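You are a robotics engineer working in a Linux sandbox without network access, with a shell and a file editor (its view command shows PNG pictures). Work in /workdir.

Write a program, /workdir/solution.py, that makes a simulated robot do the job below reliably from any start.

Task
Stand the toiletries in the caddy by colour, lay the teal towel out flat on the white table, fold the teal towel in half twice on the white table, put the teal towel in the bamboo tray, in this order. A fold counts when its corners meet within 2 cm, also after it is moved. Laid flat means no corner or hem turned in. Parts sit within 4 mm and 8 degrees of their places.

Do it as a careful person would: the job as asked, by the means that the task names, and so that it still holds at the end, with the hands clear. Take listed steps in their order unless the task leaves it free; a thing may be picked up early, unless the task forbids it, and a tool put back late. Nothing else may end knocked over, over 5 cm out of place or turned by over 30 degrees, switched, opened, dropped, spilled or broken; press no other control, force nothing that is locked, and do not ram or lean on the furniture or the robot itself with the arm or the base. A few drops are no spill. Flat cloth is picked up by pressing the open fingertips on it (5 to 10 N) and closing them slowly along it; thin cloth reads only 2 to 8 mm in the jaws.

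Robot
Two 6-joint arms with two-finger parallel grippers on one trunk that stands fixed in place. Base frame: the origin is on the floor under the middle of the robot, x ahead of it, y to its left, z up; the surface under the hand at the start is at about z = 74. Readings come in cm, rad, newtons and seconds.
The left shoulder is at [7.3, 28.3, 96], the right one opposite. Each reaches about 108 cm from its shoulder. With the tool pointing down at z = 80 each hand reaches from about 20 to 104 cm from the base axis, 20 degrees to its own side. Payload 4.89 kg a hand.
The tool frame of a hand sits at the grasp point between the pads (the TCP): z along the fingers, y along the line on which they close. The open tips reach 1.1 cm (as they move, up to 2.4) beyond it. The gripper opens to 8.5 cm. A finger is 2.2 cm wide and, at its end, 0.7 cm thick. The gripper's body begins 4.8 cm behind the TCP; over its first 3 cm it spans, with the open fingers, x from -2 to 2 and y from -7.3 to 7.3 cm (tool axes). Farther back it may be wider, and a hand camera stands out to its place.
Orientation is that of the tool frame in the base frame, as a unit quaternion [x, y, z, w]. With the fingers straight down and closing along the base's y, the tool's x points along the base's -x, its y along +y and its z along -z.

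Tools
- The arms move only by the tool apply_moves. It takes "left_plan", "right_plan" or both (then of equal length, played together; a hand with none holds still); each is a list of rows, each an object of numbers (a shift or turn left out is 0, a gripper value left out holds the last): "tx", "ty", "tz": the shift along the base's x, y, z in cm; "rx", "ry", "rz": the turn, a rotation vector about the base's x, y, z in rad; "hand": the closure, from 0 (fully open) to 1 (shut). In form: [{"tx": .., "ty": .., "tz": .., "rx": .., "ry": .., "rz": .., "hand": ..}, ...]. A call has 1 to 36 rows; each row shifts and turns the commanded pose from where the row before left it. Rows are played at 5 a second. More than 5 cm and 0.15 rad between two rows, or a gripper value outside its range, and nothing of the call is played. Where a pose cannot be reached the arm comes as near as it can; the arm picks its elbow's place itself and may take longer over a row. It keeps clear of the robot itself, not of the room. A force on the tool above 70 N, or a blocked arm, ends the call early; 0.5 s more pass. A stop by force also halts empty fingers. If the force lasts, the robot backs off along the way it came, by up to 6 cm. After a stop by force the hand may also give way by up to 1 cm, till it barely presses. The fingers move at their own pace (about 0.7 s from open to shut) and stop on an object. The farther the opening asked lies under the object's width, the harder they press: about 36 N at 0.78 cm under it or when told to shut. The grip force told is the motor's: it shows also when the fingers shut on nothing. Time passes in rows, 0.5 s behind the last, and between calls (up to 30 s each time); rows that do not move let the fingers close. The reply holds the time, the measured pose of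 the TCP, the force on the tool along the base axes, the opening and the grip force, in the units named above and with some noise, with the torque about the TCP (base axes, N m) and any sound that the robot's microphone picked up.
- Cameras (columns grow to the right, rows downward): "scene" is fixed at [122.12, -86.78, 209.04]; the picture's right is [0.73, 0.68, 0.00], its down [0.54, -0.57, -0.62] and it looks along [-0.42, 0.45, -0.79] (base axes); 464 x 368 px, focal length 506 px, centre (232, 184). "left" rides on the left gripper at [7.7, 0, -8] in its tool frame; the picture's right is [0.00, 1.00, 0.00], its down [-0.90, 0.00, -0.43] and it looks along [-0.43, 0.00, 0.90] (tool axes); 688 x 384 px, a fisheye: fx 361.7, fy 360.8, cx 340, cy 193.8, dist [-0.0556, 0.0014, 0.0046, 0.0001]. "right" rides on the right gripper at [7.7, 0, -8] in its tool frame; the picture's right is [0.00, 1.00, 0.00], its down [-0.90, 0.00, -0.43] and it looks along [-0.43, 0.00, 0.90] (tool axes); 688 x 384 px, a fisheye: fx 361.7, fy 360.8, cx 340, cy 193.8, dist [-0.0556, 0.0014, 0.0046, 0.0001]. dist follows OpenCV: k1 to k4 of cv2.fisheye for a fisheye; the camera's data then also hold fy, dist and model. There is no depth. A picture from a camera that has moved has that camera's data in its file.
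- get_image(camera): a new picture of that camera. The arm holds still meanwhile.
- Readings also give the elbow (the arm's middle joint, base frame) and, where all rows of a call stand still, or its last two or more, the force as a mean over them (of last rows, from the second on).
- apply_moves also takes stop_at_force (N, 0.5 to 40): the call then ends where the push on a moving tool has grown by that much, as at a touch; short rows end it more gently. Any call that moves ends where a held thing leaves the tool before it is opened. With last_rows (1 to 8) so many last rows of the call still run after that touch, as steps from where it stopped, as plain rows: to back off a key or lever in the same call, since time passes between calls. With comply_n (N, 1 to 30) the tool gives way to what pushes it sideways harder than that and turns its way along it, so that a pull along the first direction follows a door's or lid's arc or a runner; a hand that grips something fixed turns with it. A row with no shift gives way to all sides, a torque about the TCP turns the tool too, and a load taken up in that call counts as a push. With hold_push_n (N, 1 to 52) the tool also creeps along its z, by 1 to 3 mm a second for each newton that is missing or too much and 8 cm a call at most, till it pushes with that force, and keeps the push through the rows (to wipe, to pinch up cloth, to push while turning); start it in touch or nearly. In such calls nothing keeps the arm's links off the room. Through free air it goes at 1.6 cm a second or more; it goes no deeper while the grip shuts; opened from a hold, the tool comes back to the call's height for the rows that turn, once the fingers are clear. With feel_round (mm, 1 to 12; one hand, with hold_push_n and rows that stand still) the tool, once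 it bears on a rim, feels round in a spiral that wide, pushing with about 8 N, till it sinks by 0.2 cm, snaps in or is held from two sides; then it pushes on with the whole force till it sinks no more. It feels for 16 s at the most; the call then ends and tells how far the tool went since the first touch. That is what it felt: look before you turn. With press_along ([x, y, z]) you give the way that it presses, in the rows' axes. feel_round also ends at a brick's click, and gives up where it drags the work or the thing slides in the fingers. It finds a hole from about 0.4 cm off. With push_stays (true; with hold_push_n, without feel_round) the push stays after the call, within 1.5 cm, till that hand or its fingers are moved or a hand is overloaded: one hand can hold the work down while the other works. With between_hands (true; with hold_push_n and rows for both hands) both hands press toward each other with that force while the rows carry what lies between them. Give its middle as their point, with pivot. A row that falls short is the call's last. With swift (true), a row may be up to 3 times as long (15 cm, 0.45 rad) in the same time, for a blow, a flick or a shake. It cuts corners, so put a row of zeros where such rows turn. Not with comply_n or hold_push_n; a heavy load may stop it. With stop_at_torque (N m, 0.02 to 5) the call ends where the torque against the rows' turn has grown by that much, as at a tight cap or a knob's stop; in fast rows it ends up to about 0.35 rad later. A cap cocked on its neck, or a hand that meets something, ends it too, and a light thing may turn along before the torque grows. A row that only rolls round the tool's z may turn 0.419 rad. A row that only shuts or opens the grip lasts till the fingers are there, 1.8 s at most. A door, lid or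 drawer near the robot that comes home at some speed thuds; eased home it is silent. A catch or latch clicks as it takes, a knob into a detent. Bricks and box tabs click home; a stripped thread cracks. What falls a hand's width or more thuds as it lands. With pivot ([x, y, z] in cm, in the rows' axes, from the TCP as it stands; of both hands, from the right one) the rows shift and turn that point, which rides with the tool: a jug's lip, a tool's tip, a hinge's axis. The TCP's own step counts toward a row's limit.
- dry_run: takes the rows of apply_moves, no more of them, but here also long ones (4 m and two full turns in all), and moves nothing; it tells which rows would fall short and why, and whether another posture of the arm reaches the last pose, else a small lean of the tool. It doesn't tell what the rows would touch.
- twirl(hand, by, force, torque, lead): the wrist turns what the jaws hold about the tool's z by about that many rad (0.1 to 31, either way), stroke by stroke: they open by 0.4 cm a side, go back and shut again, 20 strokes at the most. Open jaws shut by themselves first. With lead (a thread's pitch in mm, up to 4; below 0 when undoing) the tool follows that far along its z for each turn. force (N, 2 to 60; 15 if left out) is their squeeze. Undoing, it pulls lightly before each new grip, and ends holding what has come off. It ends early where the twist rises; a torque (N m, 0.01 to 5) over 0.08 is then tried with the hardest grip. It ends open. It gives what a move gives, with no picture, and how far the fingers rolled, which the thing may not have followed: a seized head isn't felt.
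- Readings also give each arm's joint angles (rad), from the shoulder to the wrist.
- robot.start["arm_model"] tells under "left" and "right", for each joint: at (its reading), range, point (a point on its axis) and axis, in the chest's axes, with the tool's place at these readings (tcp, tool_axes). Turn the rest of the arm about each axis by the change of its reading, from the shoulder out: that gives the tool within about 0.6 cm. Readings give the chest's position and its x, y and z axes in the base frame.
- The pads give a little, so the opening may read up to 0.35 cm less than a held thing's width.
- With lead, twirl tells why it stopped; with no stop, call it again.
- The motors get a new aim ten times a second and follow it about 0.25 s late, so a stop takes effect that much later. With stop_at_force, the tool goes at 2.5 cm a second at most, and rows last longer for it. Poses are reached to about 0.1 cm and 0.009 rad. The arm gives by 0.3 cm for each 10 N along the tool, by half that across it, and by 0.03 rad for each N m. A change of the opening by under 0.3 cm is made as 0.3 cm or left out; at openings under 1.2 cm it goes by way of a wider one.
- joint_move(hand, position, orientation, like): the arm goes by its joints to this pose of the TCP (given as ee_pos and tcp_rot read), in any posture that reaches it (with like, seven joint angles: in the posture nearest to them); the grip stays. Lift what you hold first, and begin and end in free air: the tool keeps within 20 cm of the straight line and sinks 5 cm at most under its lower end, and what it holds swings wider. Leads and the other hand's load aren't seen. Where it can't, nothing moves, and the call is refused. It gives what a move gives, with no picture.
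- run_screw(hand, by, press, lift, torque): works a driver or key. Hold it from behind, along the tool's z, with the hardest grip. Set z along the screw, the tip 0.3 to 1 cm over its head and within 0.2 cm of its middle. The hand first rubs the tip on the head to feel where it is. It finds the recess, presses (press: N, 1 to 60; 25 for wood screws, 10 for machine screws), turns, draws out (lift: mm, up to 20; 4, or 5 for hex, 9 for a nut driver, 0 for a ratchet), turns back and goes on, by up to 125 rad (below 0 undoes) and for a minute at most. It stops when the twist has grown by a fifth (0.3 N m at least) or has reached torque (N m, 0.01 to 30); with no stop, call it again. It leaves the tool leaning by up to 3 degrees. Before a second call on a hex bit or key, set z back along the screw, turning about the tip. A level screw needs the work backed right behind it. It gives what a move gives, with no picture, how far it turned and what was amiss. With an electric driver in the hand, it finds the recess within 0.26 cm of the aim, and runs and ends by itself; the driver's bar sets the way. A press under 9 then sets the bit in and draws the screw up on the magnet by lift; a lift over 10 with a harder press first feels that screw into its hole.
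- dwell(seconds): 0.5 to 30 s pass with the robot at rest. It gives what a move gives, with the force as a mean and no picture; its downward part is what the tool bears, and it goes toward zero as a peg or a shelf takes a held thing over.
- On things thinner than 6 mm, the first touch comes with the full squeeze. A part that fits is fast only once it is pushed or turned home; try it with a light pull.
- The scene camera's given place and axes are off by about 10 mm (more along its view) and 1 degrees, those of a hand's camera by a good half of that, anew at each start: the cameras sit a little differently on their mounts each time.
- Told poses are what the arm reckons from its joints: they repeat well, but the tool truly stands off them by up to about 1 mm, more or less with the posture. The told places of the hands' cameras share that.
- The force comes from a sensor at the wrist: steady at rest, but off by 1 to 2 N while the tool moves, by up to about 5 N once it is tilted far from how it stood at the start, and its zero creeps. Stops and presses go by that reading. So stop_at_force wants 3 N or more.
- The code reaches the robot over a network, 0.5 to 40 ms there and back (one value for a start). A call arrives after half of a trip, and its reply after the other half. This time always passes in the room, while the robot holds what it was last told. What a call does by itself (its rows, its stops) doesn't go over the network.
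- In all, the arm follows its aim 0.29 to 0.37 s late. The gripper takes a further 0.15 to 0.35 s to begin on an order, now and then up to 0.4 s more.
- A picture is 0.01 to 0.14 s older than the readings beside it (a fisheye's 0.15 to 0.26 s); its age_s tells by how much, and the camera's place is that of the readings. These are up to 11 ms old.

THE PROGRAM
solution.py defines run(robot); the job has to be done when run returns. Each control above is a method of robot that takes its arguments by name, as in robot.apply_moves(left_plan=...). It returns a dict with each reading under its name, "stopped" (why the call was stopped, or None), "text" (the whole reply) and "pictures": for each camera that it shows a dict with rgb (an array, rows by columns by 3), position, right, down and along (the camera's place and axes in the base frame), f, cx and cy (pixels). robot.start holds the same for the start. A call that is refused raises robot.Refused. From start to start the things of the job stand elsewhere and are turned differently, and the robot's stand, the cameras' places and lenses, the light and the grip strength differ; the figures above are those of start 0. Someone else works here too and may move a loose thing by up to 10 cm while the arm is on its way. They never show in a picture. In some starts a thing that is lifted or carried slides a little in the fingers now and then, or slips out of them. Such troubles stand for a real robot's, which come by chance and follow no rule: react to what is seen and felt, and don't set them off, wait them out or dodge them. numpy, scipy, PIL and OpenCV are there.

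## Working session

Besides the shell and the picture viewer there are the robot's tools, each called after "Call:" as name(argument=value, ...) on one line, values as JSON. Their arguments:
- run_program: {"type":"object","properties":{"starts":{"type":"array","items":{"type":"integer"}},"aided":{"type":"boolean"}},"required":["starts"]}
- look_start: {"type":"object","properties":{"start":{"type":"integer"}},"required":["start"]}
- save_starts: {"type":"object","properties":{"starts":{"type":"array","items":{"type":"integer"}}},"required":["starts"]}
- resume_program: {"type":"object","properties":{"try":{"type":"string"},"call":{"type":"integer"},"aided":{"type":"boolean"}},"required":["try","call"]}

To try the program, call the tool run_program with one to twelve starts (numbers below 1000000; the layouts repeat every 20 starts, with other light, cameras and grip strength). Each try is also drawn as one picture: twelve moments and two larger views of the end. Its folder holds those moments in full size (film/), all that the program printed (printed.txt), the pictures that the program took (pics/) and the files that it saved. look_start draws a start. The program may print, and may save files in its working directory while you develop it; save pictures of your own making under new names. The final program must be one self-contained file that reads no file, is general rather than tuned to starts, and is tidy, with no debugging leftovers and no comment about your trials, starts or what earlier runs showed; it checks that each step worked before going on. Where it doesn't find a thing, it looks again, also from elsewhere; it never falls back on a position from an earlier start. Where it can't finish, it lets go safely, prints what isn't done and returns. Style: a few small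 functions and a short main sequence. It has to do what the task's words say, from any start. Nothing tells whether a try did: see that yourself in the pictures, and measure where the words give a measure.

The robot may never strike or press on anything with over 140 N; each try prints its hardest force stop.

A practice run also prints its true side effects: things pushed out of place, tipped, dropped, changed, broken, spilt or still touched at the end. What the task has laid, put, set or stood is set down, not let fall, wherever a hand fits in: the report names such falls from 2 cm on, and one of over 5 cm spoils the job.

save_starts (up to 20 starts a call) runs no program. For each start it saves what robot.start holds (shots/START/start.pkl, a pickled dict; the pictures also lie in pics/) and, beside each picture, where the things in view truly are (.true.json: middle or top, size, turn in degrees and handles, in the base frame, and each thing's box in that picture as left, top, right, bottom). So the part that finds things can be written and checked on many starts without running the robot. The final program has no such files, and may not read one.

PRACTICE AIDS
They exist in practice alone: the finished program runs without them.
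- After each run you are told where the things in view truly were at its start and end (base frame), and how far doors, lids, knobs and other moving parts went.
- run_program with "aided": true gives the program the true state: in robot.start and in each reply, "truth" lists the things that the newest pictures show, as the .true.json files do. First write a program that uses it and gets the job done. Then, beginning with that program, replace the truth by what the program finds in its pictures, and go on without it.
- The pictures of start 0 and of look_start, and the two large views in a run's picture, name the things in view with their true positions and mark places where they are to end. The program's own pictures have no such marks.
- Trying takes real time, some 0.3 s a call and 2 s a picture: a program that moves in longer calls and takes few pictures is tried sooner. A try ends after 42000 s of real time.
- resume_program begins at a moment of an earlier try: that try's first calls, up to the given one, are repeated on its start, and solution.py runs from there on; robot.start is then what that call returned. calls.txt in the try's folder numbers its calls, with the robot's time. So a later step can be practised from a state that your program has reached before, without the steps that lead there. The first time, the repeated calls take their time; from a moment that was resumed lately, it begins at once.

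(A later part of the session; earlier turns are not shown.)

View /workdir/dev/m.png

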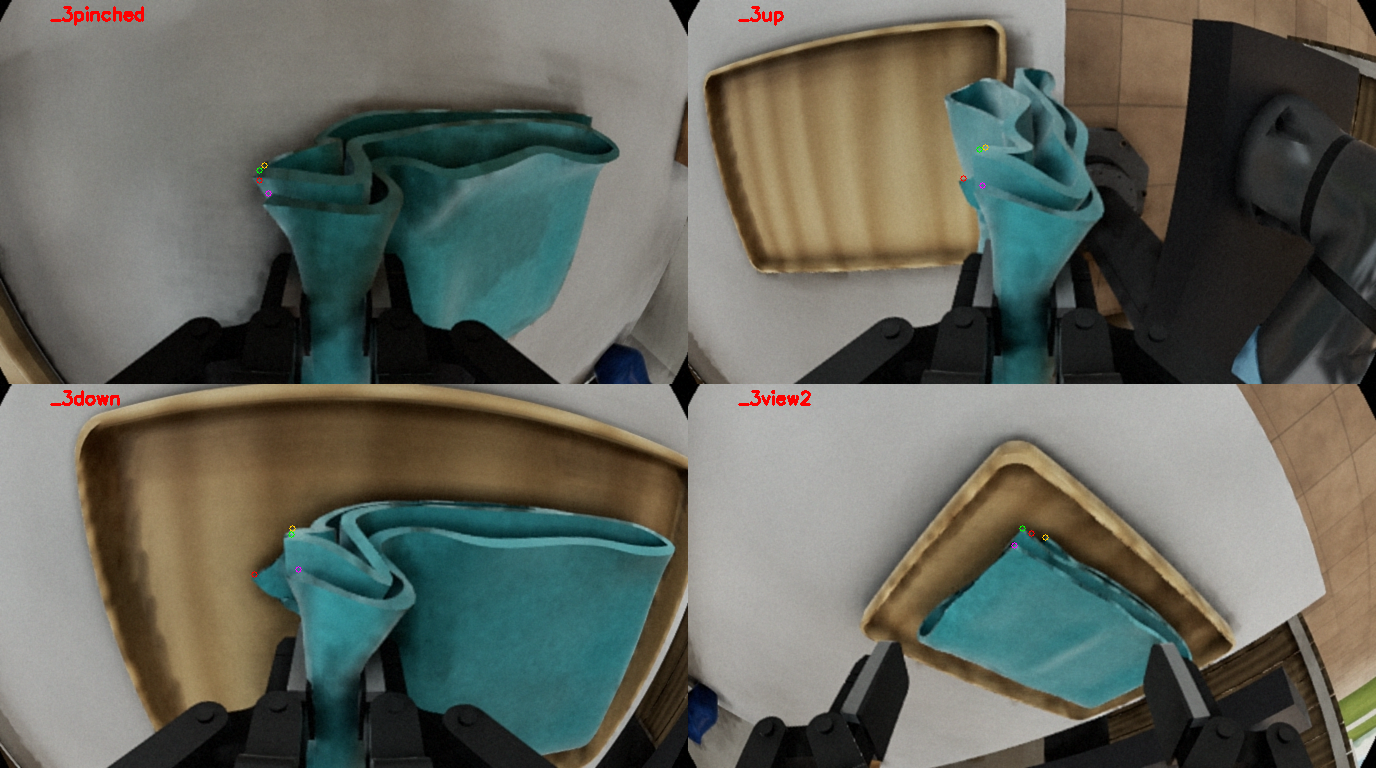

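```bash
cd /workdir; ls; wc -l src/*.py; cat src/a_core.py src/b_move.py
```

```text
__pycache__
dev
pics
runs
shots
solution.py
src
start0
  206 src/a_core.py
  173 src/b_move.py
  199 src/c_view.py
  186 src/d_find.py
  337 src/e_items.py
  116 src/f_towel.py
  253 src/g_cloth.py
   87 src/h_fold.py
 1557 total
"""Stand the toiletries in the caddy, spread the towel, fold it twice and put it in the tray.

Lengths are in cm and angles in rad, in the base frame. A hand's pose is (x, y, z, yaw, pitch, roll):
the point between the shut fingertips, the turn about the vertical, the lean about the line on which
the fingers close, and the slope of that line. The hand's camera is on the side opposite to the yaw's
direction. A positive pitch swings the fingertips toward that side, a positive roll to the yaw's left.
"""
import contextlib
import itertools

import cv2
import numpy as np
from scipy import ndimage, optimize
from scipy.spatial.transform import Rotation

LEFT, RIGHT = "left", "right"
BOTH = (LEFT, RIGHT)
SIDE = {LEFT: 1, RIGHT: -1}
TIP = 2.4            # the shut fingertips, beyond the TCP
OPEN = 8.5
LOOK_DOWN = 0.44     # the pitch at which a hand's camera looks straight down
TABLE_Z = 74.0
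CRUISE_Z = 91.0      # fingertips at this height pass over all that stands on the table
WALL_GAP = 6.5       # how far the arms may reach past the table's left edge, toward the wall
UP = np.array([0.0, 0.0, 1.0])


class Trouble(Exception):
    """A step that could not be done."""


# ---------------------------------------------------------------- geometry

def unit(angle):
    return np.stack([np.cos(angle), np.sin(angle)], -1)


def heading(v):
    v = np.asarray(v)
    return np.arctan2(v[..., 1], v[..., 0])


def wrap(angle, period=2 * np.pi):
    return (angle + period / 2) % period - period / 2


def norm(v):
    return np.linalg.norm(v, axis=-1)


def lifted(xy, z):
    """Points of the plane, put at height z."""
    xy = np.asarray(xy, float)
    return np.concatenate([xy, np.broadcast_to(np.asarray(z, float)[..., None], xy.shape[:-1] + (1,))], -1)


def turned(xy, angle):
    c, s = np.cos(angle), np.sin(angle)
    return np.asarray(xy, float) @ np.array([[c, s], [-s, c]])


def grid(low, high, cell):
    lines = (np.arange(*line) for line in zip(low, high, np.broadcast_to(cell, 2)))
    return np.stack(np.meshgrid(*lines, indexing="ij"), -1)


def tool_axes(pose):
    """The tool's x, y and z axes as the columns of a matrix, for one pose or many."""
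    pose = np.asarray(pose, float)
    yaw, pitch, roll = pose[..., 3], pose[..., 4:5], pose[..., 5:6]
    back, left = lifted(-unit(yaw), 0), lifted(unit(yaw + np.pi / 2), 0)
    down, closing = np.sin(roll) * left - np.cos(roll) * UP, np.cos(roll) * left + np.sin(roll) * UP
    return np.stack([np.cos(pitch) * back - np.sin(pitch) * down, closing, np.sin(pitch) * back + np.cos(pitch) * down], -1)


def posed(xy, z=0.0, yaw=0.0, pitch=0.0, roll=0.0):
    """One pose or many, or a change of pose, from its parts."""
    return np.stack(np.broadcast_arrays(*np.moveaxis(np.asarray(xy, float), -1, 0), z, yaw, pitch, roll), -1)


def raised(pose, by):
    return pose + posed([0, 0], by)


def at_height(pose, z):
    pose = np.array(pose, float)
    pose[..., 2] = z
    return pose


def sampled(ways, step, turn=0.13):
    """Cut the hands' lines of poses into equally many steps, none longer than step and turn."""
    ways = np.array(ways, float)
    parts = [ways[:, :1]]
    for a, b in zip(ways.swapaxes(0, 1), ways.swapaxes(0, 1)[1:]):
        count = max(norm((b - a)[:, :3]).max() / step, norm((b - a)[:, 3:]).max() / turn)
        parts.append(np.linspace(a, b, int(np.ceil(count)) + 1, axis=1)[:, 1:])
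    return np.concatenate(parts, 1)


# ---------------------------------------------------------------- the robot's shape

def set_back(width):
    """How far the fingertips, at this opening, stay behind where they are when shut."""
    return 1.3 * (width / OPEN) ** 2.5


def hand_balls(width):
    """Balls (x, y, z, radius; tool axes, from the shut fingertips) that fill the hand."""
    half, back = width / 2, set_back(width)
    finger = [(x, half + 0.35, -back - z, 0.45) for x in (-0.7, 0.7) for z in (0.45, 1.6, 2.8)]
    finger += [(0, half + 0.9, -back - 4.2, 1.3), (0, half + 2.0, -back - 5.4, 1.4),
               (0, 0.3 * width + 3.2, -7.8, 1.9), (0, 0.2 * width + 3.6, -10.0, 1.9)]
    body = [(0, 0, -9.2, 2.0), (0, 0, -12.5, 3.9), (0, 0, -16.5, 4.0), (-4.5, 0, -12.3, 2.5), (8.2, 0, -11.6, 2.2)]
    return np.array(finger + [(x, -y, z, r) for x, y, z, r in finger] + body)


def arm_shape(hand, poses, width):
    """For each pose: the balls of hand and forearm, those of upper arm and base, and the reach to spare."""
    poses = np.atleast_2d(np.asarray(poses, float))
    axes, side, upper, fore = tool_axes(poses), SIDE[hand], 42.5, 39.2
    base, z = np.array([6.0, 42.0 * side, 96.0]), axes[:, :, 2]
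    wrist = poses[:, :3] - 26.6 * z
    swing = heading(wrist - base) + side * np.arcsin(np.minimum(13.4 / norm((wrist - base)[:, :2]), 1))
    ahead, across = lifted(unit(swing), 0), lifted(unit(swing + np.pi / 2), 0)
    link = np.cross(z, across)
    link /= norm(link)[:, None] + 1e-9
    knuckle = wrist - 10 * link
    out, rise = ((knuckle - base) * ahead).sum(1), knuckle[:, 2] - base[2]
    span = np.hypot(out, rise)
    slope = np.arctan2(rise, out) + np.arccos(np.clip((upper ** 2 + span ** 2 - fore ** 2) / (2 * upper * span), -1, 1))
    elbow = base + upper * (np.cos(slope)[:, None] * ahead + np.sin(slope)[:, None] * UP)
    twist = np.arctan2((np.cross(-link, axes[:, :, 0]) * -z).sum(1), (-link * axes[:, :, 0]).sum(1))
    twist = poses[:, 3] - swing + wrap(twist - poses[:, 3] + swing)
    spare = np.min([upper + fore - 1.5 - span, span - 14, out - 6, 20 * (2.9 - np.abs(twist)),
                    20 * (0.9 - np.abs((z * across).sum(1)))], 0)
    inward = -side * across
    end = knuckle - 12.7 * inward
    own = hand_balls(width)
    moving = [(wrist + 6 * z, 4.0), (wrist, 4.4), (wrist - 2 * z, 4.4), (wrist - 5 * link, 4.0), (knuckle, 4.4),
              (knuckle - 2 * link, 4.4), (end + 6 * inward, 4.0), (end - 1.2 * inward, 4.6)]
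    moving += [(end + share * (elbow + 0.7 * inward - end), 4.6) for share in (0.18, 0.36, 0.54, 0.72)]
    fixed = [(base + 13.8 * inward + share * (elbow - base), radius)
             for share, radius in ((0, 7.3), (0.2, 5.6), (0.4, 5.4), (0.6, 5.4), (0.8, 5.6), (1, 7.3))]
    fixed += [(elbow + 0.7 * inward, 6.2), (base + 0 * elbow, 7.3), (base - 10 * UP + 0 * elbow, 7.6)]
    moving, fixed = (np.stack([lifted(p, r) for p, r in balls], 1) for balls in (moving, fixed))
    placed = lifted(poses[:, None, :3] + np.einsum("nij,kj->nki", axes, own[:, :3]), own[:, 3])
    return np.concatenate([placed, moving], 1), fixed, spare


def ball_gap(a, b):
    """The least gap between two sets of balls, for each pose."""
    gaps = norm(a[:, :, None, :3] - b[:, None, :, :3]) - a[:, :, None, 3] - b[:, None, :, 3]
    return gaps.min((1, 2))


def arms_gap(left, right, width=OPEN):
    """The gap between the two arms, for each pair of poses."""
    a, b = (np.concatenate(arm_shape(hand, poses, width)[:2], 1) for hand, poses in zip(BOTH, (left, right)))
    coarse = a[0, :, 3] > 1
    return ball_gap(a[:, coarse], b[:, coarse])


class Room:
    """The table with the wall and fence beside it, and what stands on it as posts: x, y, radius, top."""

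    def __init__(self):
        self.low, self.high = np.array([20.0, -70.0]), np.array([90.0, 49.0])
        self.posts, self.items = {}, {}
        self.caddy = self.tray = None

    def ground(self, xy):
        return TRAY_FLOOR if in_box(xy, self.tray, TRAY_SIZE) else TABLE_Z

    def post_gap(self, balls, but=()):
        gaps = np.full(balls.shape[:2], 10.0)
        for posts in (p for name, p in self.posts.items() if name not in but and len(p)):
            reach = np.ptp(posts[:, :2], axis=0) / 2 + posts[:, 2].max() + 10
            near = (np.abs(balls[..., :2] - posts[:, :2].mean(0)) < reach).all(-1)
            near &= balls[..., 2] - balls[..., 3] < posts[:, 3].max() + 5
            aside = norm(balls[near][:, None, :2] - posts[:, :2]) - posts[:, 2]
            above = balls[near][:, None, 2] - posts[:, 3]
            gap = np.hypot(np.maximum(aside, 0), np.maximum(above, 0)) + np.minimum(np.maximum(aside, above), 0)
            gaps[near] = np.minimum(gaps[near], gap.min(1) - balls[near][:, 3])
        return gaps.min(1)

    def free_gap(self, xy):
        """How far these points of the table are from its edges and from all that stands on it."""
        cells = grid(self.low - 1, self.high + 1.1, 1.0)
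        posts = np.vstack(list(self.posts.values()))
        gaps = np.minimum((norm(cells[..., None, :] - posts[:, :2]) - posts[:, 2]).min(-1),
                          np.minimum(cells - self.low, self.high - cells).min(-1))
        return ndimage.map_coordinates(gaps, np.moveaxis(xy - cells[0, 0], -1, 0), order=1, mode="nearest")

    def clearance(self, hand, poses, width=OPEN, but=()):
        """For each pose, how far the arm stays from touching anything or running out of reach."""
        moving, fixed, spare = arm_shape(hand, poses, width)
        every = np.concatenate([moving, fixed], 1)
        x, y, z, r = np.moveaxis(every, -1, 0)
        beam = np.hypot(np.maximum(x - 17, 0), np.maximum(z - 80, 0)) - r
        mast = np.hypot(x - 3, y) - 4 - r
        coarse = moving[:, moving[0, :, 3] > 1]
        gaps = [spare, self.post_gap(moving[:, :-4], but), ball_gap(coarse[:, :-6], fixed) + 1,
                (self.high[1] + WALL_GAP - y - r).min(1), (self.high[0] - 1 - x - r).min(1),
                beam[:, :-2].min(1), mast.min(1), (coarse[..., 2] - coarse[..., 3]).min(1) - TABLE_Z]
        return np.min(gaps, 0)


# ---------------------------------------------------------------- moving the arms

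def closure(width):
    return float(np.clip(1 - width / OPEN, 0, 1))


class Arms:
    """Moves the hands between poses, clear of the room, and takes their pictures."""

    def __init__(self, robot, room):
        self.robot, self.room = robot, room
        self.pose, self.mount = ({hand: np.zeros(6) for hand in BOTH} for _ in range(2))
        self.aim = {}
        self.note(robot.start, BOTH)

    def note(self, reply, hands):
        """Take the hands' poses from a reply; their aim lies deeper by what the arm gives."""
        self.reply = reply
        for hand in hands:
            tcp, axes = np.array(reply[hand + "_ee_pos"]), Rotation.from_quat(reply[hand + "_tcp_rot"]).as_matrix()
            yaw = self.pose[hand][3] + wrap(heading(axes[:, 1]) - np.pi / 2 - self.pose[hand][3])
            self.pose[hand] = np.r_[tcp + TIP * axes[:, 2], yaw, np.arctan2(axes[2, 0], -axes[2, 2]), np.arcsin(axes[2, 1])]
            if hand in self.aim and np.abs(self.aim[hand][1] - axes).max() < 0.02:
                axes = self.aim[hand][1]
            push = self.force(hand)[2]
            self.aim[hand] = tcp - 0.03 * push * (push > 3) * UP, axes

    def force(self, hand):
        return np.array(self.reply[hand + "_force"])

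    def width(self, hand):
        return self.reply[hand + "_gripper_width"]

    def rows(self, hand, path):
        rows, (tcp, axes) = [], self.aim[hand]
        for pose in path:
            new_axes = tool_axes(pose)
            new_tcp = pose[:3] - TIP * new_axes[:, 2]
            change = np.r_[new_tcp - tcp, Rotation.from_matrix(new_axes @ axes.T).as_rotvec()]
            rows.append(dict(zip(("tx", "ty", "tz", "rx", "ry", "rz"), change.tolist())))
            tcp, axes = new_tcp, new_axes
        return rows, (tcp, axes)

    def play(self, paths, widths=(), **options):
        """One call, with a row for each pose of the paths; its first rows ask for these openings."""
        plans = {}
        for hand, path in paths.items():
            plans[hand + "_plan"], self.aim[hand] = self.rows(hand, path)
            self.pose[hand] = path[-1]
            for row, width in zip(plans[hand + "_plan"], widths):
                row["hand"] = closure(width)
        self.note(self.robot.apply_moves(**plans, **options), list(paths))

    def move(self, ways, step=4.2, width=None, persist=True, **options):
        """Take each hand along its line of poses, both in step. Returns why that ended early, if it did.

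        With persist, the hands go on even if what they hold slips out.
        """
        hands = list(ways)
        paths = sampled([np.vstack([self.pose[hand], ways[hand]]) for hand in hands], step)[:, 1:]
        while paths.size:
            count = min(paths.shape[1], 36)
            self.play(dict(zip(hands, paths[:, :count])), [] if width is None else [width], **options)
            now, stopped = np.array([self.pose[hand] for hand in hands])[:, None], self.reply["stopped"]
            apart = norm((paths[:, :count] - now) * [1, 1, 1, 10, 10, 10]).max(0)
            if stopped and persist and "left the tool" in stopped:
                count = apart.argmin()
            elif stopped or apart[-1] > 2.5:
                return stopped or "the arm fell short"
            paths = paths[:, count:]
            if paths.size:
                paths = sampled(np.concatenate([now, paths], 1), step * 1.01)[:, 1:]
        return None

    def grip(self, hands, widths, slide=0 * UP, **options):
        """Step the fingers through these openings, one to a row, sliding by so much for each cm they part."""
        shifts = np.outer(np.diff(widths, prepend=widths[0]), slide).tolist()
        rows = [{"hand": closure(width), "tx": x, "ty": y, "tz": z} for width, (x, y, z) in zip(widths, shifts)]
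        self.note(self.robot.apply_moves(**{hand + "_plan": rows for hand in hands}, **options), hands)

    def clearance(self, ways, width=OPEN, others=None, ends=0):
        """The least gap on the ways of one hand or both: to each other and, but for so many legs at the ends, to the room."""
        both = {**(others or self.pose), **dict(zip(ways, sampled(list(ways.values()), 4.0, 0.25)))}
        paths = sampled([way[ends:len(way) - ends] for way in ways.values()], 4.0, 0.25)
        paths = paths[:, min(ends, paths.shape[1] - 1):]
        return min(arms_gap(both[LEFT], both[RIGHT], width).min() - 0.5,
                   *(self.room.clearance(hand, path, width).min() for hand, path in zip(ways, paths)))

    def reaches(self, ways):
        """Whether the robot itself finds that it can follow these ways."""
        paths = sampled([np.vstack([self.pose[hand], way]) for hand, way in ways.items()], 15, 0.8)[:, 1:37]
        plans = {hand + "_plan": self.rows(hand, path)[0] for hand, path in zip(ways, paths)}
        with contextlib.suppress(self.robot.Refused):
            text = self.robot.dry_run(**plans)["text"]  #D
            if "fall short" in text: log("   dry", text[:200])  #D
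            return "fall short" not in text  #D
            return "fall short" not in self.robot.dry_run(**plans)["text"]
        return False

    def routes(self, goals, floor):
        """Ways to the goals, up to floor, over and down: the straight one, then ever wider detours.

        Where both hands go, one may wait for the other, or get out from under it before it rises.
        """
        chance = np.random.default_rng(0)
        for detour in np.linspace(0, 1, 250) ** 0.3:
            ways = {}
            for hand, goal in goals.items():
                first, last = (at_height(pose, max(pose[2], floor)) for pose in (self.pose[hand], goal))
                if len(goals) > 1 and detour * chance.random() > 0.4:
                    first = self.pose[hand]
                via = first + np.clip(np.c_[[1, 2]] / 3 + detour * chance.normal(0, 0.5), 0, 1) * (last - first)
                hub = chance.normal([50, 24 * SIDE[hand], first[2]], 10)
                via[:, :3] += detour * chance.random() * (hub - via[:, :3])
                via[:, 2] = np.maximum(via[:, 2], min(first[2], last[2]))
                ways[hand] = np.vstack([self.pose[hand], first, via, last, goal])
            yield ways

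    def part(self, width):
        """Shift both hands a little, level, to where the arms have more room."""
        steps = np.r_[7 * unit(np.arange(8) * np.pi / 4), [[0, 0]]]
        options = [{hand: self.pose[hand] + posed([0.3 * step, step]) for hand, step in zip(BOTH, pair)}
                   for pair in itertools.product(steps, repeat=2)]
        options.sort(key=lambda ways: -self.clearance(ways, width))
        if ways := next(filter(self.reaches, options[:6]), None):
            self.move(ways, step=2.0)

    def travel(self, goals, floor=CRUISE_Z, width=None, step=4.2):
        """Take hands to their goals by the first way that is well clear, or else by the clearest."""
        shape = max(width or 0, *(self.width(hand) for hand in goals))
        if len(goals) > 1 and arms_gap(self.pose[LEFT], self.pose[RIGHT], shape)[0] < 1.5:
            self.part(shape)
        straight, narrow = next(self.routes(goals, floor)), []
        at_start, at_goal = (self.clearance({hand: straight[hand][part] for hand in goals}, shape, ends=1) - 0.2
                             for part in ([0, 1, 1], [-2, -2, -1]))
        for ways in self.routes(goals, floor):
            gap = self.clearance(ways, shape, ends=1)
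            if gap > min(max(at_start, 0.3), max(at_goal, -1), 2) and self.reaches(ways):
                break
            narrow += [(-gap, ways)] if gap > -0.5 else []
        else:
            ways = next((ways for _, ways in sorted(narrow, key=lambda way: way[0])[:4] if self.reaches(ways)), None)
        stopped = self.move(ways, step, width) if ways else "there is no clear way for the hands"
        if stopped:
            raise Trouble(stopped)

    def look(self, camera, wait=0.6):
        """A picture, taken once the arms have come to rest."""
        self.reply = self.robot.dwell(seconds=wait)
        picture = self.robot.get_image(camera=camera)["pictures"][camera]
        return View(picture, self.mount.get(camera))

    def inspect(self, hand, point, distance, yaw=0.0, pitch=LOOK_DOWN, floor=CRUISE_Z - 4):
        """A picture of this point, from the clear pose that is most like the one asked for."""
        changes = sorted(itertools.product(np.arange(-3, 3.1, 0.25), (0, -0.2, 0.2, -0.4, 0.4, -0.6), (0, 4, 8)),
                         key=lambda change: np.abs(change) @ [1, 3, 0.15])
        poses = np.array([view_pose(point, distance + more, yaw + turn, pitch + lean) for turn, lean, more in changes])
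        clear = (self.room.clearance(hand, poses) > 1.5) & (poses[:, 2] > floor)
        clear &= arms_gap(*(poses if h == hand else self.pose[h] for h in BOTH)) > 4
        for pose in poses[clear][:20:4]:
            with contextlib.suppress(Trouble):
                self.travel({hand: pose}, floor)
                break
        return self.look(hand)


def view_pose(point, distance, yaw, pitch=LOOK_DOWN):
    """The pose from which a hand's camera has this point a little above the middle of its picture."""
    axes = tool_axes(posed([0, 0], 0, yaw, pitch))
    camera = point - distance * axes @ [-0.33, 0, 0.944]
    return np.r_[camera - axes @ [7.7, 0, -8 - TIP], yaw, pitch, 0]
```

```bash
cd /workdir; cat src/c_view.py src/d_find.py
```

```text
# ---------------------------------------------------------------- pictures

COLOURS = {  # hue in degrees, its spread, and the saturation at a thing's outline
    "teal": (181, 22, 0.25), "orange": (19, 6.5, 0.42), "purple": (276, 24, 0.24), "yellow": (46, 8.5, 0.36),
    "pink": (340, 20, 0.20), "wood": (29.3, 5, 0.40), "bamboo": (36, 8, 0.20), "blue": (222, 12, 0.5),
}


def ramp(value, middle, width):
    return np.clip((value - middle) / width + 0.5, 0, 1)


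class View:
    """A picture, with its colours balanced on the white table and its camera's mount corrected."""

    def __init__(self, picture, mount=None):
        self.picture = picture
        rgb = cv2.GaussianBlur(picture["rgb"].astype(np.float32), (0, 0), 0.7)
        some = rgb[::4, ::4].reshape(-1, 3)
        grey = some[(np.ptp(some, axis=1) < 0.25 * some.max(1)) & (some.max(1) > 60)]
        white = np.median(grey[grey.sum(1) >= np.median(grey.sum(1))], 0) if len(grey) > 200 else np.float32(150)
        self.rgb = rgb / white
        self.hue, self.saturation, self.value = cv2.split(cv2.cvtColor(self.rgb, cv2.COLOR_RGB2HSV))
        self.clear = self.past_fingers() if "dist" in picture else np.ones_like(self.value)
        self.remount(np.zeros(6) if mount is None else mount)

    def past_fingers(self):
        """1 where the picture shows the room, 0 on the hand's own fingers and the lens's dark rim."""
        dark = (self.value < 0.24) & (self.saturation * self.value < 0.07)
        dark[:215, 45:-45] = False
        dark = cv2.morphologyEx(dark.astype(np.uint8), cv2.MORPH_OPEN, np.ones((3, 3)))
        labels = cv2.connectedComponents(dark)[1]
        own = np.isin(labels, labels[[0, -1]]) & (dark > 0)
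        grey = (self.saturation < 0.2) & (self.value < 0.62)
        own |= grey & (cv2.morphologyEx(own.astype(np.uint8), cv2.MORPH_CLOSE, np.ones((1, 25))) > 0)
        return 1 - cv2.dilate(own.astype(np.float32), np.ones((5, 5)))

    def remount(self, mount):
        """Shift and turn the camera from its told place by mount, given in its own axes."""
        u, _, v = np.linalg.svd([self.picture[name] for name in ("right", "down", "along")])
        self.position = self.picture["position"] + mount[:3] @ u @ v
        self.axes = Rotation.from_rotvec(mount[3:]).as_matrix() @ u @ v

    def bend(self, angle):
        k, a2 = self.picture["dist"], angle * angle
        return 1 + a2 * (k[0] + a2 * (k[1] + a2 * (k[2] + a2 * k[3])))

    def project(self, points):
        p, c = self.picture, (np.asarray(points, float) - self.position) @ self.axes.T
        if "dist" in p:
            aside = np.hypot(c[..., 0], c[..., 1]) + 1e-9
            angle = np.minimum(np.arctan2(aside, c[..., 2]), 1.5)
            scale = angle * self.bend(angle) / aside
        else:
            scale = 1 / np.maximum(c[..., 2], 1)
        return c[..., :2] * scale[..., None] * [p["f"], p.get("fy", p["f"])] + [p["cx"], p["cy"]]

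    def on_plane(self, pixels, z):
        """Where the rays of these pixels meet the level plane at height z."""
        p = self.picture
        c = (np.asarray(pixels, float) - [p["cx"], p["cy"]]) / [p["f"], p.get("fy", p["f"])]
        if "dist" in p:
            angle = aside = norm(c) + 1e-9
            for _ in range(6):
                angle = aside / self.bend(angle)
            rays = lifted(c * (np.sin(angle) / aside)[..., None], np.cos(angle)) @ self.axes
        else:
            rays = lifted(c, 1) @ self.axes
        return self.position + rays * ((z - self.position[2]) / np.minimum(rays[..., 2], -1e-3))[..., None]

    def colour(self, name):
        """How surely each pixel has this colour, from 0 to 1."""
        hue, spread, saturation = COLOURS[name]
        return (ramp(-np.abs(wrap(self.hue - hue, 360)), -spread, spread / 2) * ramp(self.value, 0.09, 0.06)
                * ramp(self.saturation, saturation, saturation))

    def tint(self, name):
        """How much of this colour each pixel holds; unlike colour(), it blends evenly across an edge."""
        return self.saturation * self.value * np.cos(np.radians(self.hue - COLOURS[name][0]))

    def sample(self, image, points):
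        """The image's values at a two-dimensional array of points of the room; 0 outside the picture."""
        return pick(image, self.project(points))


def pick(image, pixels):
    pixels = pixels.astype(np.float32)
    return cv2.remap(image.astype(np.float32), pixels[..., 0], pixels[..., 1], cv2.INTER_LINEAR)


def evidence(views, name, points):
    """From -1 to 1 for each point: whether the views that see it find this colour there."""
    votes = sum(view.sample((2 * view.colour(name) - 1) * view.clear, points) for view in views)
    return votes / np.maximum(sum(view.sample(view.clear, points) for view in views), 1)


def match_edges(view, name, pixels, outward, reach):
    """Where, within reach of these pixels, this colour ends toward outward; and for which that is clear."""
    offsets = np.arange(-reach - 2, reach + 2.1, 0.5)
    lines = pixels[:, None] + offsets[:, None] * outward[:, None]
    inside = np.max([pick(view.colour(name), lines - back * outward[:, None]) for back in (3, 6)], 0) > 0.5
    fall = -ndimage.gaussian_filter1d(pick(view.tint(name), lines), 2, axis=1, order=1)
    rows, peak = np.arange(len(pixels)), (fall * inside)[:, 4:-4].argmax(1) + 4
    a, b, c = (fall[rows, peak + k] for k in (-1, 0, 1))
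    found = pixels + outward * (offsets[peak] + 0.25 * (a - c) / np.minimum(a - 2 * b + c, -1e-6))[:, None]
    free = pick(view.clear, found[:, None] + np.array([-3.0, 3.0])[:, None] * outward[:, None]).min(1) > 0.99
    return found, (b > 0.005) & (b >= np.maximum(a, c)) & inside[rows, peak] & free


def fit(misses, start, first, spread, scale, rounds=5):
    """Least squares on misses in pixels that discounts those beyond scale and keeps within about spread of first."""
    x = np.array(start, float)
    for _ in range(rounds):
        miss = misses(x)
        slopes = np.stack([misses(x + 0.01 * step) - miss for step in np.diag(spread)], 1) / 0.01
        weighted = slopes.T / (1 + (miss / scale) ** 2) / 4
        x -= spread * np.linalg.solve(weighted @ slopes + np.eye(len(x)), weighted @ miss + (x - first) / spread)
    return x


def on_table(room, xy, margin=0.0):
    return ((xy[..., :2] > room.low + margin) & (xy[..., :2] < room.high - margin)).all(-1)


def in_box(xy, frame, size):
    """Which points lie in the rectangle of this size whose middle and direction are frame."""
    return (np.abs(turned(xy[..., :2] - frame[:2], -frame[2])) < np.asarray(size)[:2] / 2).all(-1)


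def box_posts(frame, size, top, radius):
    """Posts that fill a box on the table."""
    along, across = (np.linspace(radius - s / 2, s / 2 - radius, int(s / radius)) for s in size[:2])
    xy = frame[:2] + turned(list(itertools.product(along, across)), frame[2])
    return lifted(lifted(xy, radius * 1.15), top)


def find_shape(room, views, name, z, pattern, angles, cell=0.4, reach=20):
    """Middle and direction at which a coloured shape, given as pattern(xy) from -1 to 1, fits best."""
    points = grid(room.low - reach, room.high + reach, cell)
    seen = evidence(views, name, lifted(points, z)) * on_table(room, points, -1)
    local, best = grid([-reach] * 2, [reach + cell / 2] * 2, cell), (0, np.zeros(3))
    for angle in angles:
        shape = pattern(turned(local, -angle)).astype(np.float32)
        scores = cv2.matchTemplate(seen.astype(np.float32), shape, cv2.TM_CCORR) / np.abs(shape).sum()
        index = np.unravel_index(scores.argmax(), scores.shape)
        if scores[index] > best[0]:
            best = scores[index], np.r_[room.low + cell * np.array(index), angle]
    return best


# ---------------------------------------------------------------- the table and the tray

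TABLE_SIZE = np.array([68.0, 118.0])
TRAY_SIZE, TRAY_FLOOR, TRAY_RIM = (29.0, 22.0), TABLE_Z + 0.5, TABLE_Z + 2.4


def find_table(room, views, cell=0.5):
    """Set the table's place from the four straight edges where white ends."""
    low, (depth, length) = np.array([10.0, -90.0]), (TABLE_SIZE / cell).astype(int)
    points = lifted(grid(low, [125, 90], cell), TABLE_Z)
    steps = counts = 0
    for view in views:
        seen = cv2.erode(view.sample(view.clear, points), np.ones((7, 7))) > 0.99
        white = ndimage.gaussian_filter(view.sample(view.rgb.min(2), points), 1)
        steps, counts = steps + np.clip(np.gradient(white), -0.03, 0.03) * seen, counts + seen
    ahead, aside = (ndimage.gaussian_filter(step / np.maximum(counts, 1), 1.5) for step in steps)
    ahead, aside = (ahead[:-depth] - ahead[depth:]).cumsum(1), (aside[:, :-length] - aside[:, length:]).cumsum(0)
    scores = ahead[:, length:] - ahead[:, :-length] + aside[depth:] - aside[:-depth]
    room.low = low + cell * np.array(np.unravel_index(scores.argmax(), scores.shape))
    room.high = room.low + TABLE_SIZE


def find_tray(room, views):
    """The tray's middle and direction, or None."""
    def pattern(xy):
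        inside, near = (in_box(xy, np.zeros(3), np.add(TRAY_SIZE, by)) for by in (0, 5))
        return 2.0 * inside - near - 0.8 * in_box(xy, np.zeros(3), np.subtract(TRAY_SIZE, 6))

    score, frame = find_shape(room, views, "bamboo", TRAY_RIM, pattern, np.radians(np.arange(-90, 90, 3)), reach=22)
    if score < 0.4:
        return None
    room.posts["tray"] = tray_posts(frame)
    return frame


def tray_posts(frame):
    """Thin posts along the tray's rim, and low ones that mark its floor as taken."""
    ends = np.array([[1, 1], [-1, 1], [-1, -1], [1, -1]]) * np.subtract(TRAY_SIZE, 0.8) / 2
    rim = frame[:2] + turned(np.linspace(ends, np.roll(ends, 1, 0), 18, endpoint=False).reshape(-1, 2), frame[2])
    return np.vstack([lifted(lifted(rim, 0.7), TRAY_RIM), box_posts(frame, TRAY_SIZE, TABLE_Z - 2, 3.0)])


def find_vase(room, views):
    points = grid(room.low, room.high, 0.5)
    blue = ndimage.gaussian_filter(evidence(views, "blue", lifted(points, TABLE_Z + 6)) + 1, 6) / 2
    if blue.max() > 0.4:
        room.posts["vase"] = np.array([[*points[np.unravel_index(blue.argmax(), blue.shape)], 7.0, TABLE_Z + 15.5]])


# ---------------------------------------------------------------- finding the caddy

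CADDY_SIZE, CADDY_TOP, CADDY_FLOOR = (25.6, 7.2), TABLE_Z + 3.6, TABLE_Z + 0.8
SOAP = "pink"
SIZES = {SOAP: (2.2, 4.8, 6.6), "yellow": (2.8, 2.8, 8.4), "purple": (3.0, 3.0, 8.8),
         "orange": (3.2, 3.2, 9.2), "teal": (3.6, 3.6, 10.0)}
PLACES = {SOAP: 10.0, "yellow": 5.0, "purple": 0.0, "orange": -5.0, "teal": -10.0}  # along the caddy
HOLES = [(PLACES[name], size[0] + 0.2) for name, size in SIZES.items() if name != SOAP]
SLOT = (2.4, 5.0)


def caddy_pattern(xy):
    holes = in_box(xy, np.array([PLACES[SOAP], 0, 0]), SLOT)
    for place, width in HOLES:
        holes |= norm(xy - [place, 0]) < width / 2
    return 2.0 * (in_box(xy, np.zeros(3), CADDY_SIZE) & ~holes) - in_box(xy, np.zeros(3), np.add(CADDY_SIZE, 2))


def caddy_edges():
    """Points on the edges of the caddy's top, in its own axes, and the directions that lead off the wood."""
    ring = unit(np.arange(24) * np.pi / 12)
    edges = [np.c_[[place, 0] + ring * width / 2, -ring] for place, width in HOLES]
    for middle, size, sense in (((0, 0), CADDY_SIZE, 1), ((PLACES[SOAP], 0), SLOT, -1)):
        for normal in unit(np.arange(4) * np.pi / 2).round():
            length = np.abs(normal[::-1]) @ size
            along = np.linspace(0.4 - length / 2, length / 2 - 0.4, int(2 * length ** 0.8))[:, None] * normal[::-1]
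            edges.append(np.c_[middle + normal * size / 2 + along, np.tile(sense * normal, (len(along), 1))])
    return np.split(np.vstack(edges), 2, axis=1)


def on_caddy(frame, xy, z=CADDY_TOP):
    return lifted(frame[:2] + turned(xy, frame[2]), z)


def match_caddy(view, frame, reach):
    """The caddy's edge points that the view shows, the pixels where they are, and the edges' normals there."""
    points, normals = caddy_edges()
    pixels, off, along = (view.project(on_caddy(frame, points + 0.01 * step))
                          for step in (0, normals, turned(normals, np.pi / 2)))
    outward = turned(along - pixels, np.pi / 2) / norm(along - pixels)[:, None]
    outward *= np.sign((outward * (off - pixels)).sum(1))[:, None]
    found, good = match_edges(view, "wood", pixels, outward, reach)
    return points[good], found[good], outward[good]


def fit_caddy(views, frame, mount=None, reaches=(10, 4, 2)):
    """Fit the caddy's place, and the camera's mount if one is given, to the edges in the views.

    Returns the place, the mount, and for each view the number of edge points that fit.
    """
    def misses(x):
        if mount is not None:
            for view in views:
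                view.remount(x[3:])
        return [((view.project(on_caddy(x[:3], points)) - found) * outward).sum(1)
                for view, (points, found, outward) in zip(views, matches)]

    x = first = np.r_[frame, [] if mount is None else mount]
    spread = np.array([3, 3, 0.3, 0.5, 0.5, 0.5, 0.01, 0.01, 0.01])[:len(x)]
    for reach in reaches:
        matches = [match_caddy(view, x[:3], reach) for view in views]
        x = fit(lambda x: np.concatenate(misses(x)), x, first, spread, reach / 4)
    return x[:3], x[3:], [(np.abs(m) < 1.5).sum() for m in misses(x)]


def find_caddy(room, views):
    """The caddy's middle and the direction of its slot, roughly, or None."""
    score, frame = find_shape(room, views, "wood", CADDY_TOP, caddy_pattern, np.radians(np.arange(0, 360, 4)), reach=16)
    return frame if score > 0.25 else None


# ---------------------------------------------------------------- finding the toiletries

class Item:
    """A toiletry, named by its colour, with the middle of its foot and its own axes as columns."""

    seated = False

    def __init__(self, name, foot, axes):
        self.name, self.foot, self.axes, self.size = name, np.asarray(foot, float), axes, np.array(SIZES[name])

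    def at(self, points):
        return self.foot + np.asarray(points) @ self.axes.T

    def middle(self):
        return self.at([0, 0, self.size[2] / 2])

    def stands(self):
        return self.axes[2, 2] > 0.9

    def corners(self):
        """Points that span its coloured part, in its own axes."""
        width, _, height = self.size
        if self.name == SOAP:
            return np.array(list(itertools.product((-0.5, 0.5), (-0.5, 0.5), (0, 1)))) * self.size
        rings = ((width / 2, 0), (width / 2, 0.68 * height), (1.0, 0.82 * height))
        return np.vstack([lifted(radius * unit(np.arange(32) * np.pi / 16), z) for radius, z in rings])

    def shifted(self, x):
        """The item moved over the table by x and y, and turned about its middle."""
        turn = Rotation.from_euler("z", x[2]).as_matrix()
        return Item(self.name, self.middle() + lifted(x[:2], 0) + turn @ (self.foot - self.middle()), turn @ self.axes)

    def posts(self):
        long = max((0, 1), key=lambda k: self.size[k]) if self.stands() else 2
        radius, top = self.size[0] / 2, self.at(self.corners())[:, 2].max()
        reach = max(self.size[long] / 2 - radius, 0) * self.axes[:2, long]
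        xy = self.middle()[:2] + np.outer((-1, 0, 1), reach)
        if self.stands():
            return lifted(lifted(xy, radius * (1.3 if self.name == SOAP else 1)), self.at([0, 0, self.size[2]])[2])
        return lifted(lifted(xy, self.size[1] * 0.6), top)


def outline(view, item):
    """Points on the item's outline in the view: in its own axes, their pixels, and the outward normals."""
    corners = item.corners()
    seen = (item.at(corners) - view.position) @ view.axes.T
    hull = cv2.convexHull(np.float32(seen[:, :2] / np.maximum(seen[:, 2:], 1)), returnPoints=False)[:, 0]
    ring = corners[np.r_[hull, hull[0]]]
    run = np.r_[0, norm(np.diff(view.project(item.at(ring)), axis=0)).cumsum()]
    points = np.stack([np.interp(np.linspace(0, run[-1], 90, endpoint=False), run, c) for c in ring.T], 1)
    pixels = view.project(item.at(points))
    outward = turned(np.roll(pixels, -1, 0) - np.roll(pixels, 1, 0), -np.pi / 2)
    return points, pixels, outward / (norm(outward)[:, None] + 1e-9)


def fit_item(views, item, reaches=(14, 8, 4, 2)):
    """Fit a resting item to its outlines. Returns it and how well it explains the views, from 0 to 1."""
    def misses(x):
        return np.concatenate([((view.project(item.shifted(x).at(points)) - found) * outward).sum(1)
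                               for view, points, found, outward in matches])

    x, spread = np.zeros(3), np.array([3, 3, 0.5 if item.name == SOAP or not item.stands() else 0.001])
    for reach in reaches:
        matches, spill = [], []
        for view in views:
            points, pixels, outward = outline(view, item.shifted(x))
            found, good = match_edges(view, item.name, pixels, outward, reach)
            matches.append((view, points[good], found[good], outward[good]))
            spill.append(pick(view.colour(item.name), (pixels + 4 * outward)[None]))
        x = fit(misses, x, 0, spread, reach / 3, 3)
    return item.shifted(x), (np.abs(misses(x)) < 1.6).sum() / np.size(spill) - np.mean(spill)


def resting_guesses(view, name, pixels):
    """The ways in which an item might stand or lie so as to show in these pixels."""
    width, depth, height = SIZES[name]
    xy = view.on_plane(pixels.mean(0), TABLE_Z + (0.5 if name == SOAP else 0.42) * height)[:2]
    for yaw in np.arange(6 if name == SOAP else 1) * np.pi / 6:
        yield Item(name, [*xy, TABLE_Z], Rotation.from_euler("z", yaw).as_matrix())
    for roll, thick in ((0, width), (np.pi / 2, depth))[:2 if name == SOAP else 1]:
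        flat = view.on_plane(pixels, TABLE_Z + thick / 2)
        long = np.linalg.eigh(np.cov(flat[:, :2].T))[1][:, 1]
        vivid = np.cov(flat[:, :2] @ long, view.saturation[tuple(pixels[:, ::-1].astype(int).T)])[0, 1]
        for sense in (np.sign(vivid),) if name == SOAP else (1, -1):  # the soap is pale toward its foot
            axes = Rotation.from_euler("zyz", [roll, np.pi / 2, heading(sense * long)]).as_matrix()
            yield Item(name, flat.mean(0) - (0.5 if name == SOAP else 0.38) * height * axes[:, 2], axes)


def find_item(room, view, name):
    """The toiletry of this colour on the table as the view shows it, or None, and how well it fits."""
    mask = (view.colour(name) * view.clear > 0.5).astype(np.uint8)
    mask = cv2.morphologyEx(cv2.morphologyEx(mask, cv2.MORPH_OPEN, np.ones((3, 3))), cv2.MORPH_CLOSE, np.ones((9, 9)))
    count, labels, stats, middles = cv2.connectedComponentsWithStats(mask)
    spots = view.on_plane(middles, TABLE_Z + 3)
    areas = stats[:, 4] * (norm(spots - view.position) / view.picture["f"]) ** 2
    likely = on_table(room, spots, -1) & (areas > 3) & (areas < 70) & ~in_box(spots, room.caddy, CADDY_SIZE)
    best = None, 0.3
    for label in [k for k in np.argsort(-areas) if k and likely[k]][:3]:
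        for guess in resting_guesses(view, name, np.argwhere(labels == label)[:, ::-1].astype(float)):
            item, score = fit_item([view], guess)
            score -= 0.0 if item.stands() else 0.08
            if score > best[1] and not in_box(item.middle(), room.caddy, np.add(CADDY_SIZE, 1)):
                best = item, score
    return best


def right_way_round(views, bottle):
    """The lying bottle as it is or end for end, whichever fits better and has a brighter place for its white cap."""
    cap = np.outer((0.88, 0.92, 0.96), [0, 0, bottle.size[2]])[None]
    other = Item(bottle.name, bottle.at([0, 0, 0.8 * bottle.size[2]]), bottle.axes * [1, -1, -1])
    items, scores = zip(*(fit_item(views, guess) for guess in (bottle, other)))
    bright = [np.mean([view.sample(view.rgb.min(2), item.at(cap) + 0.7 * UP) for view in views]) for item in items]
    return items[np.argmax(np.add(scores, np.multiply(0.4, bright)))]
```

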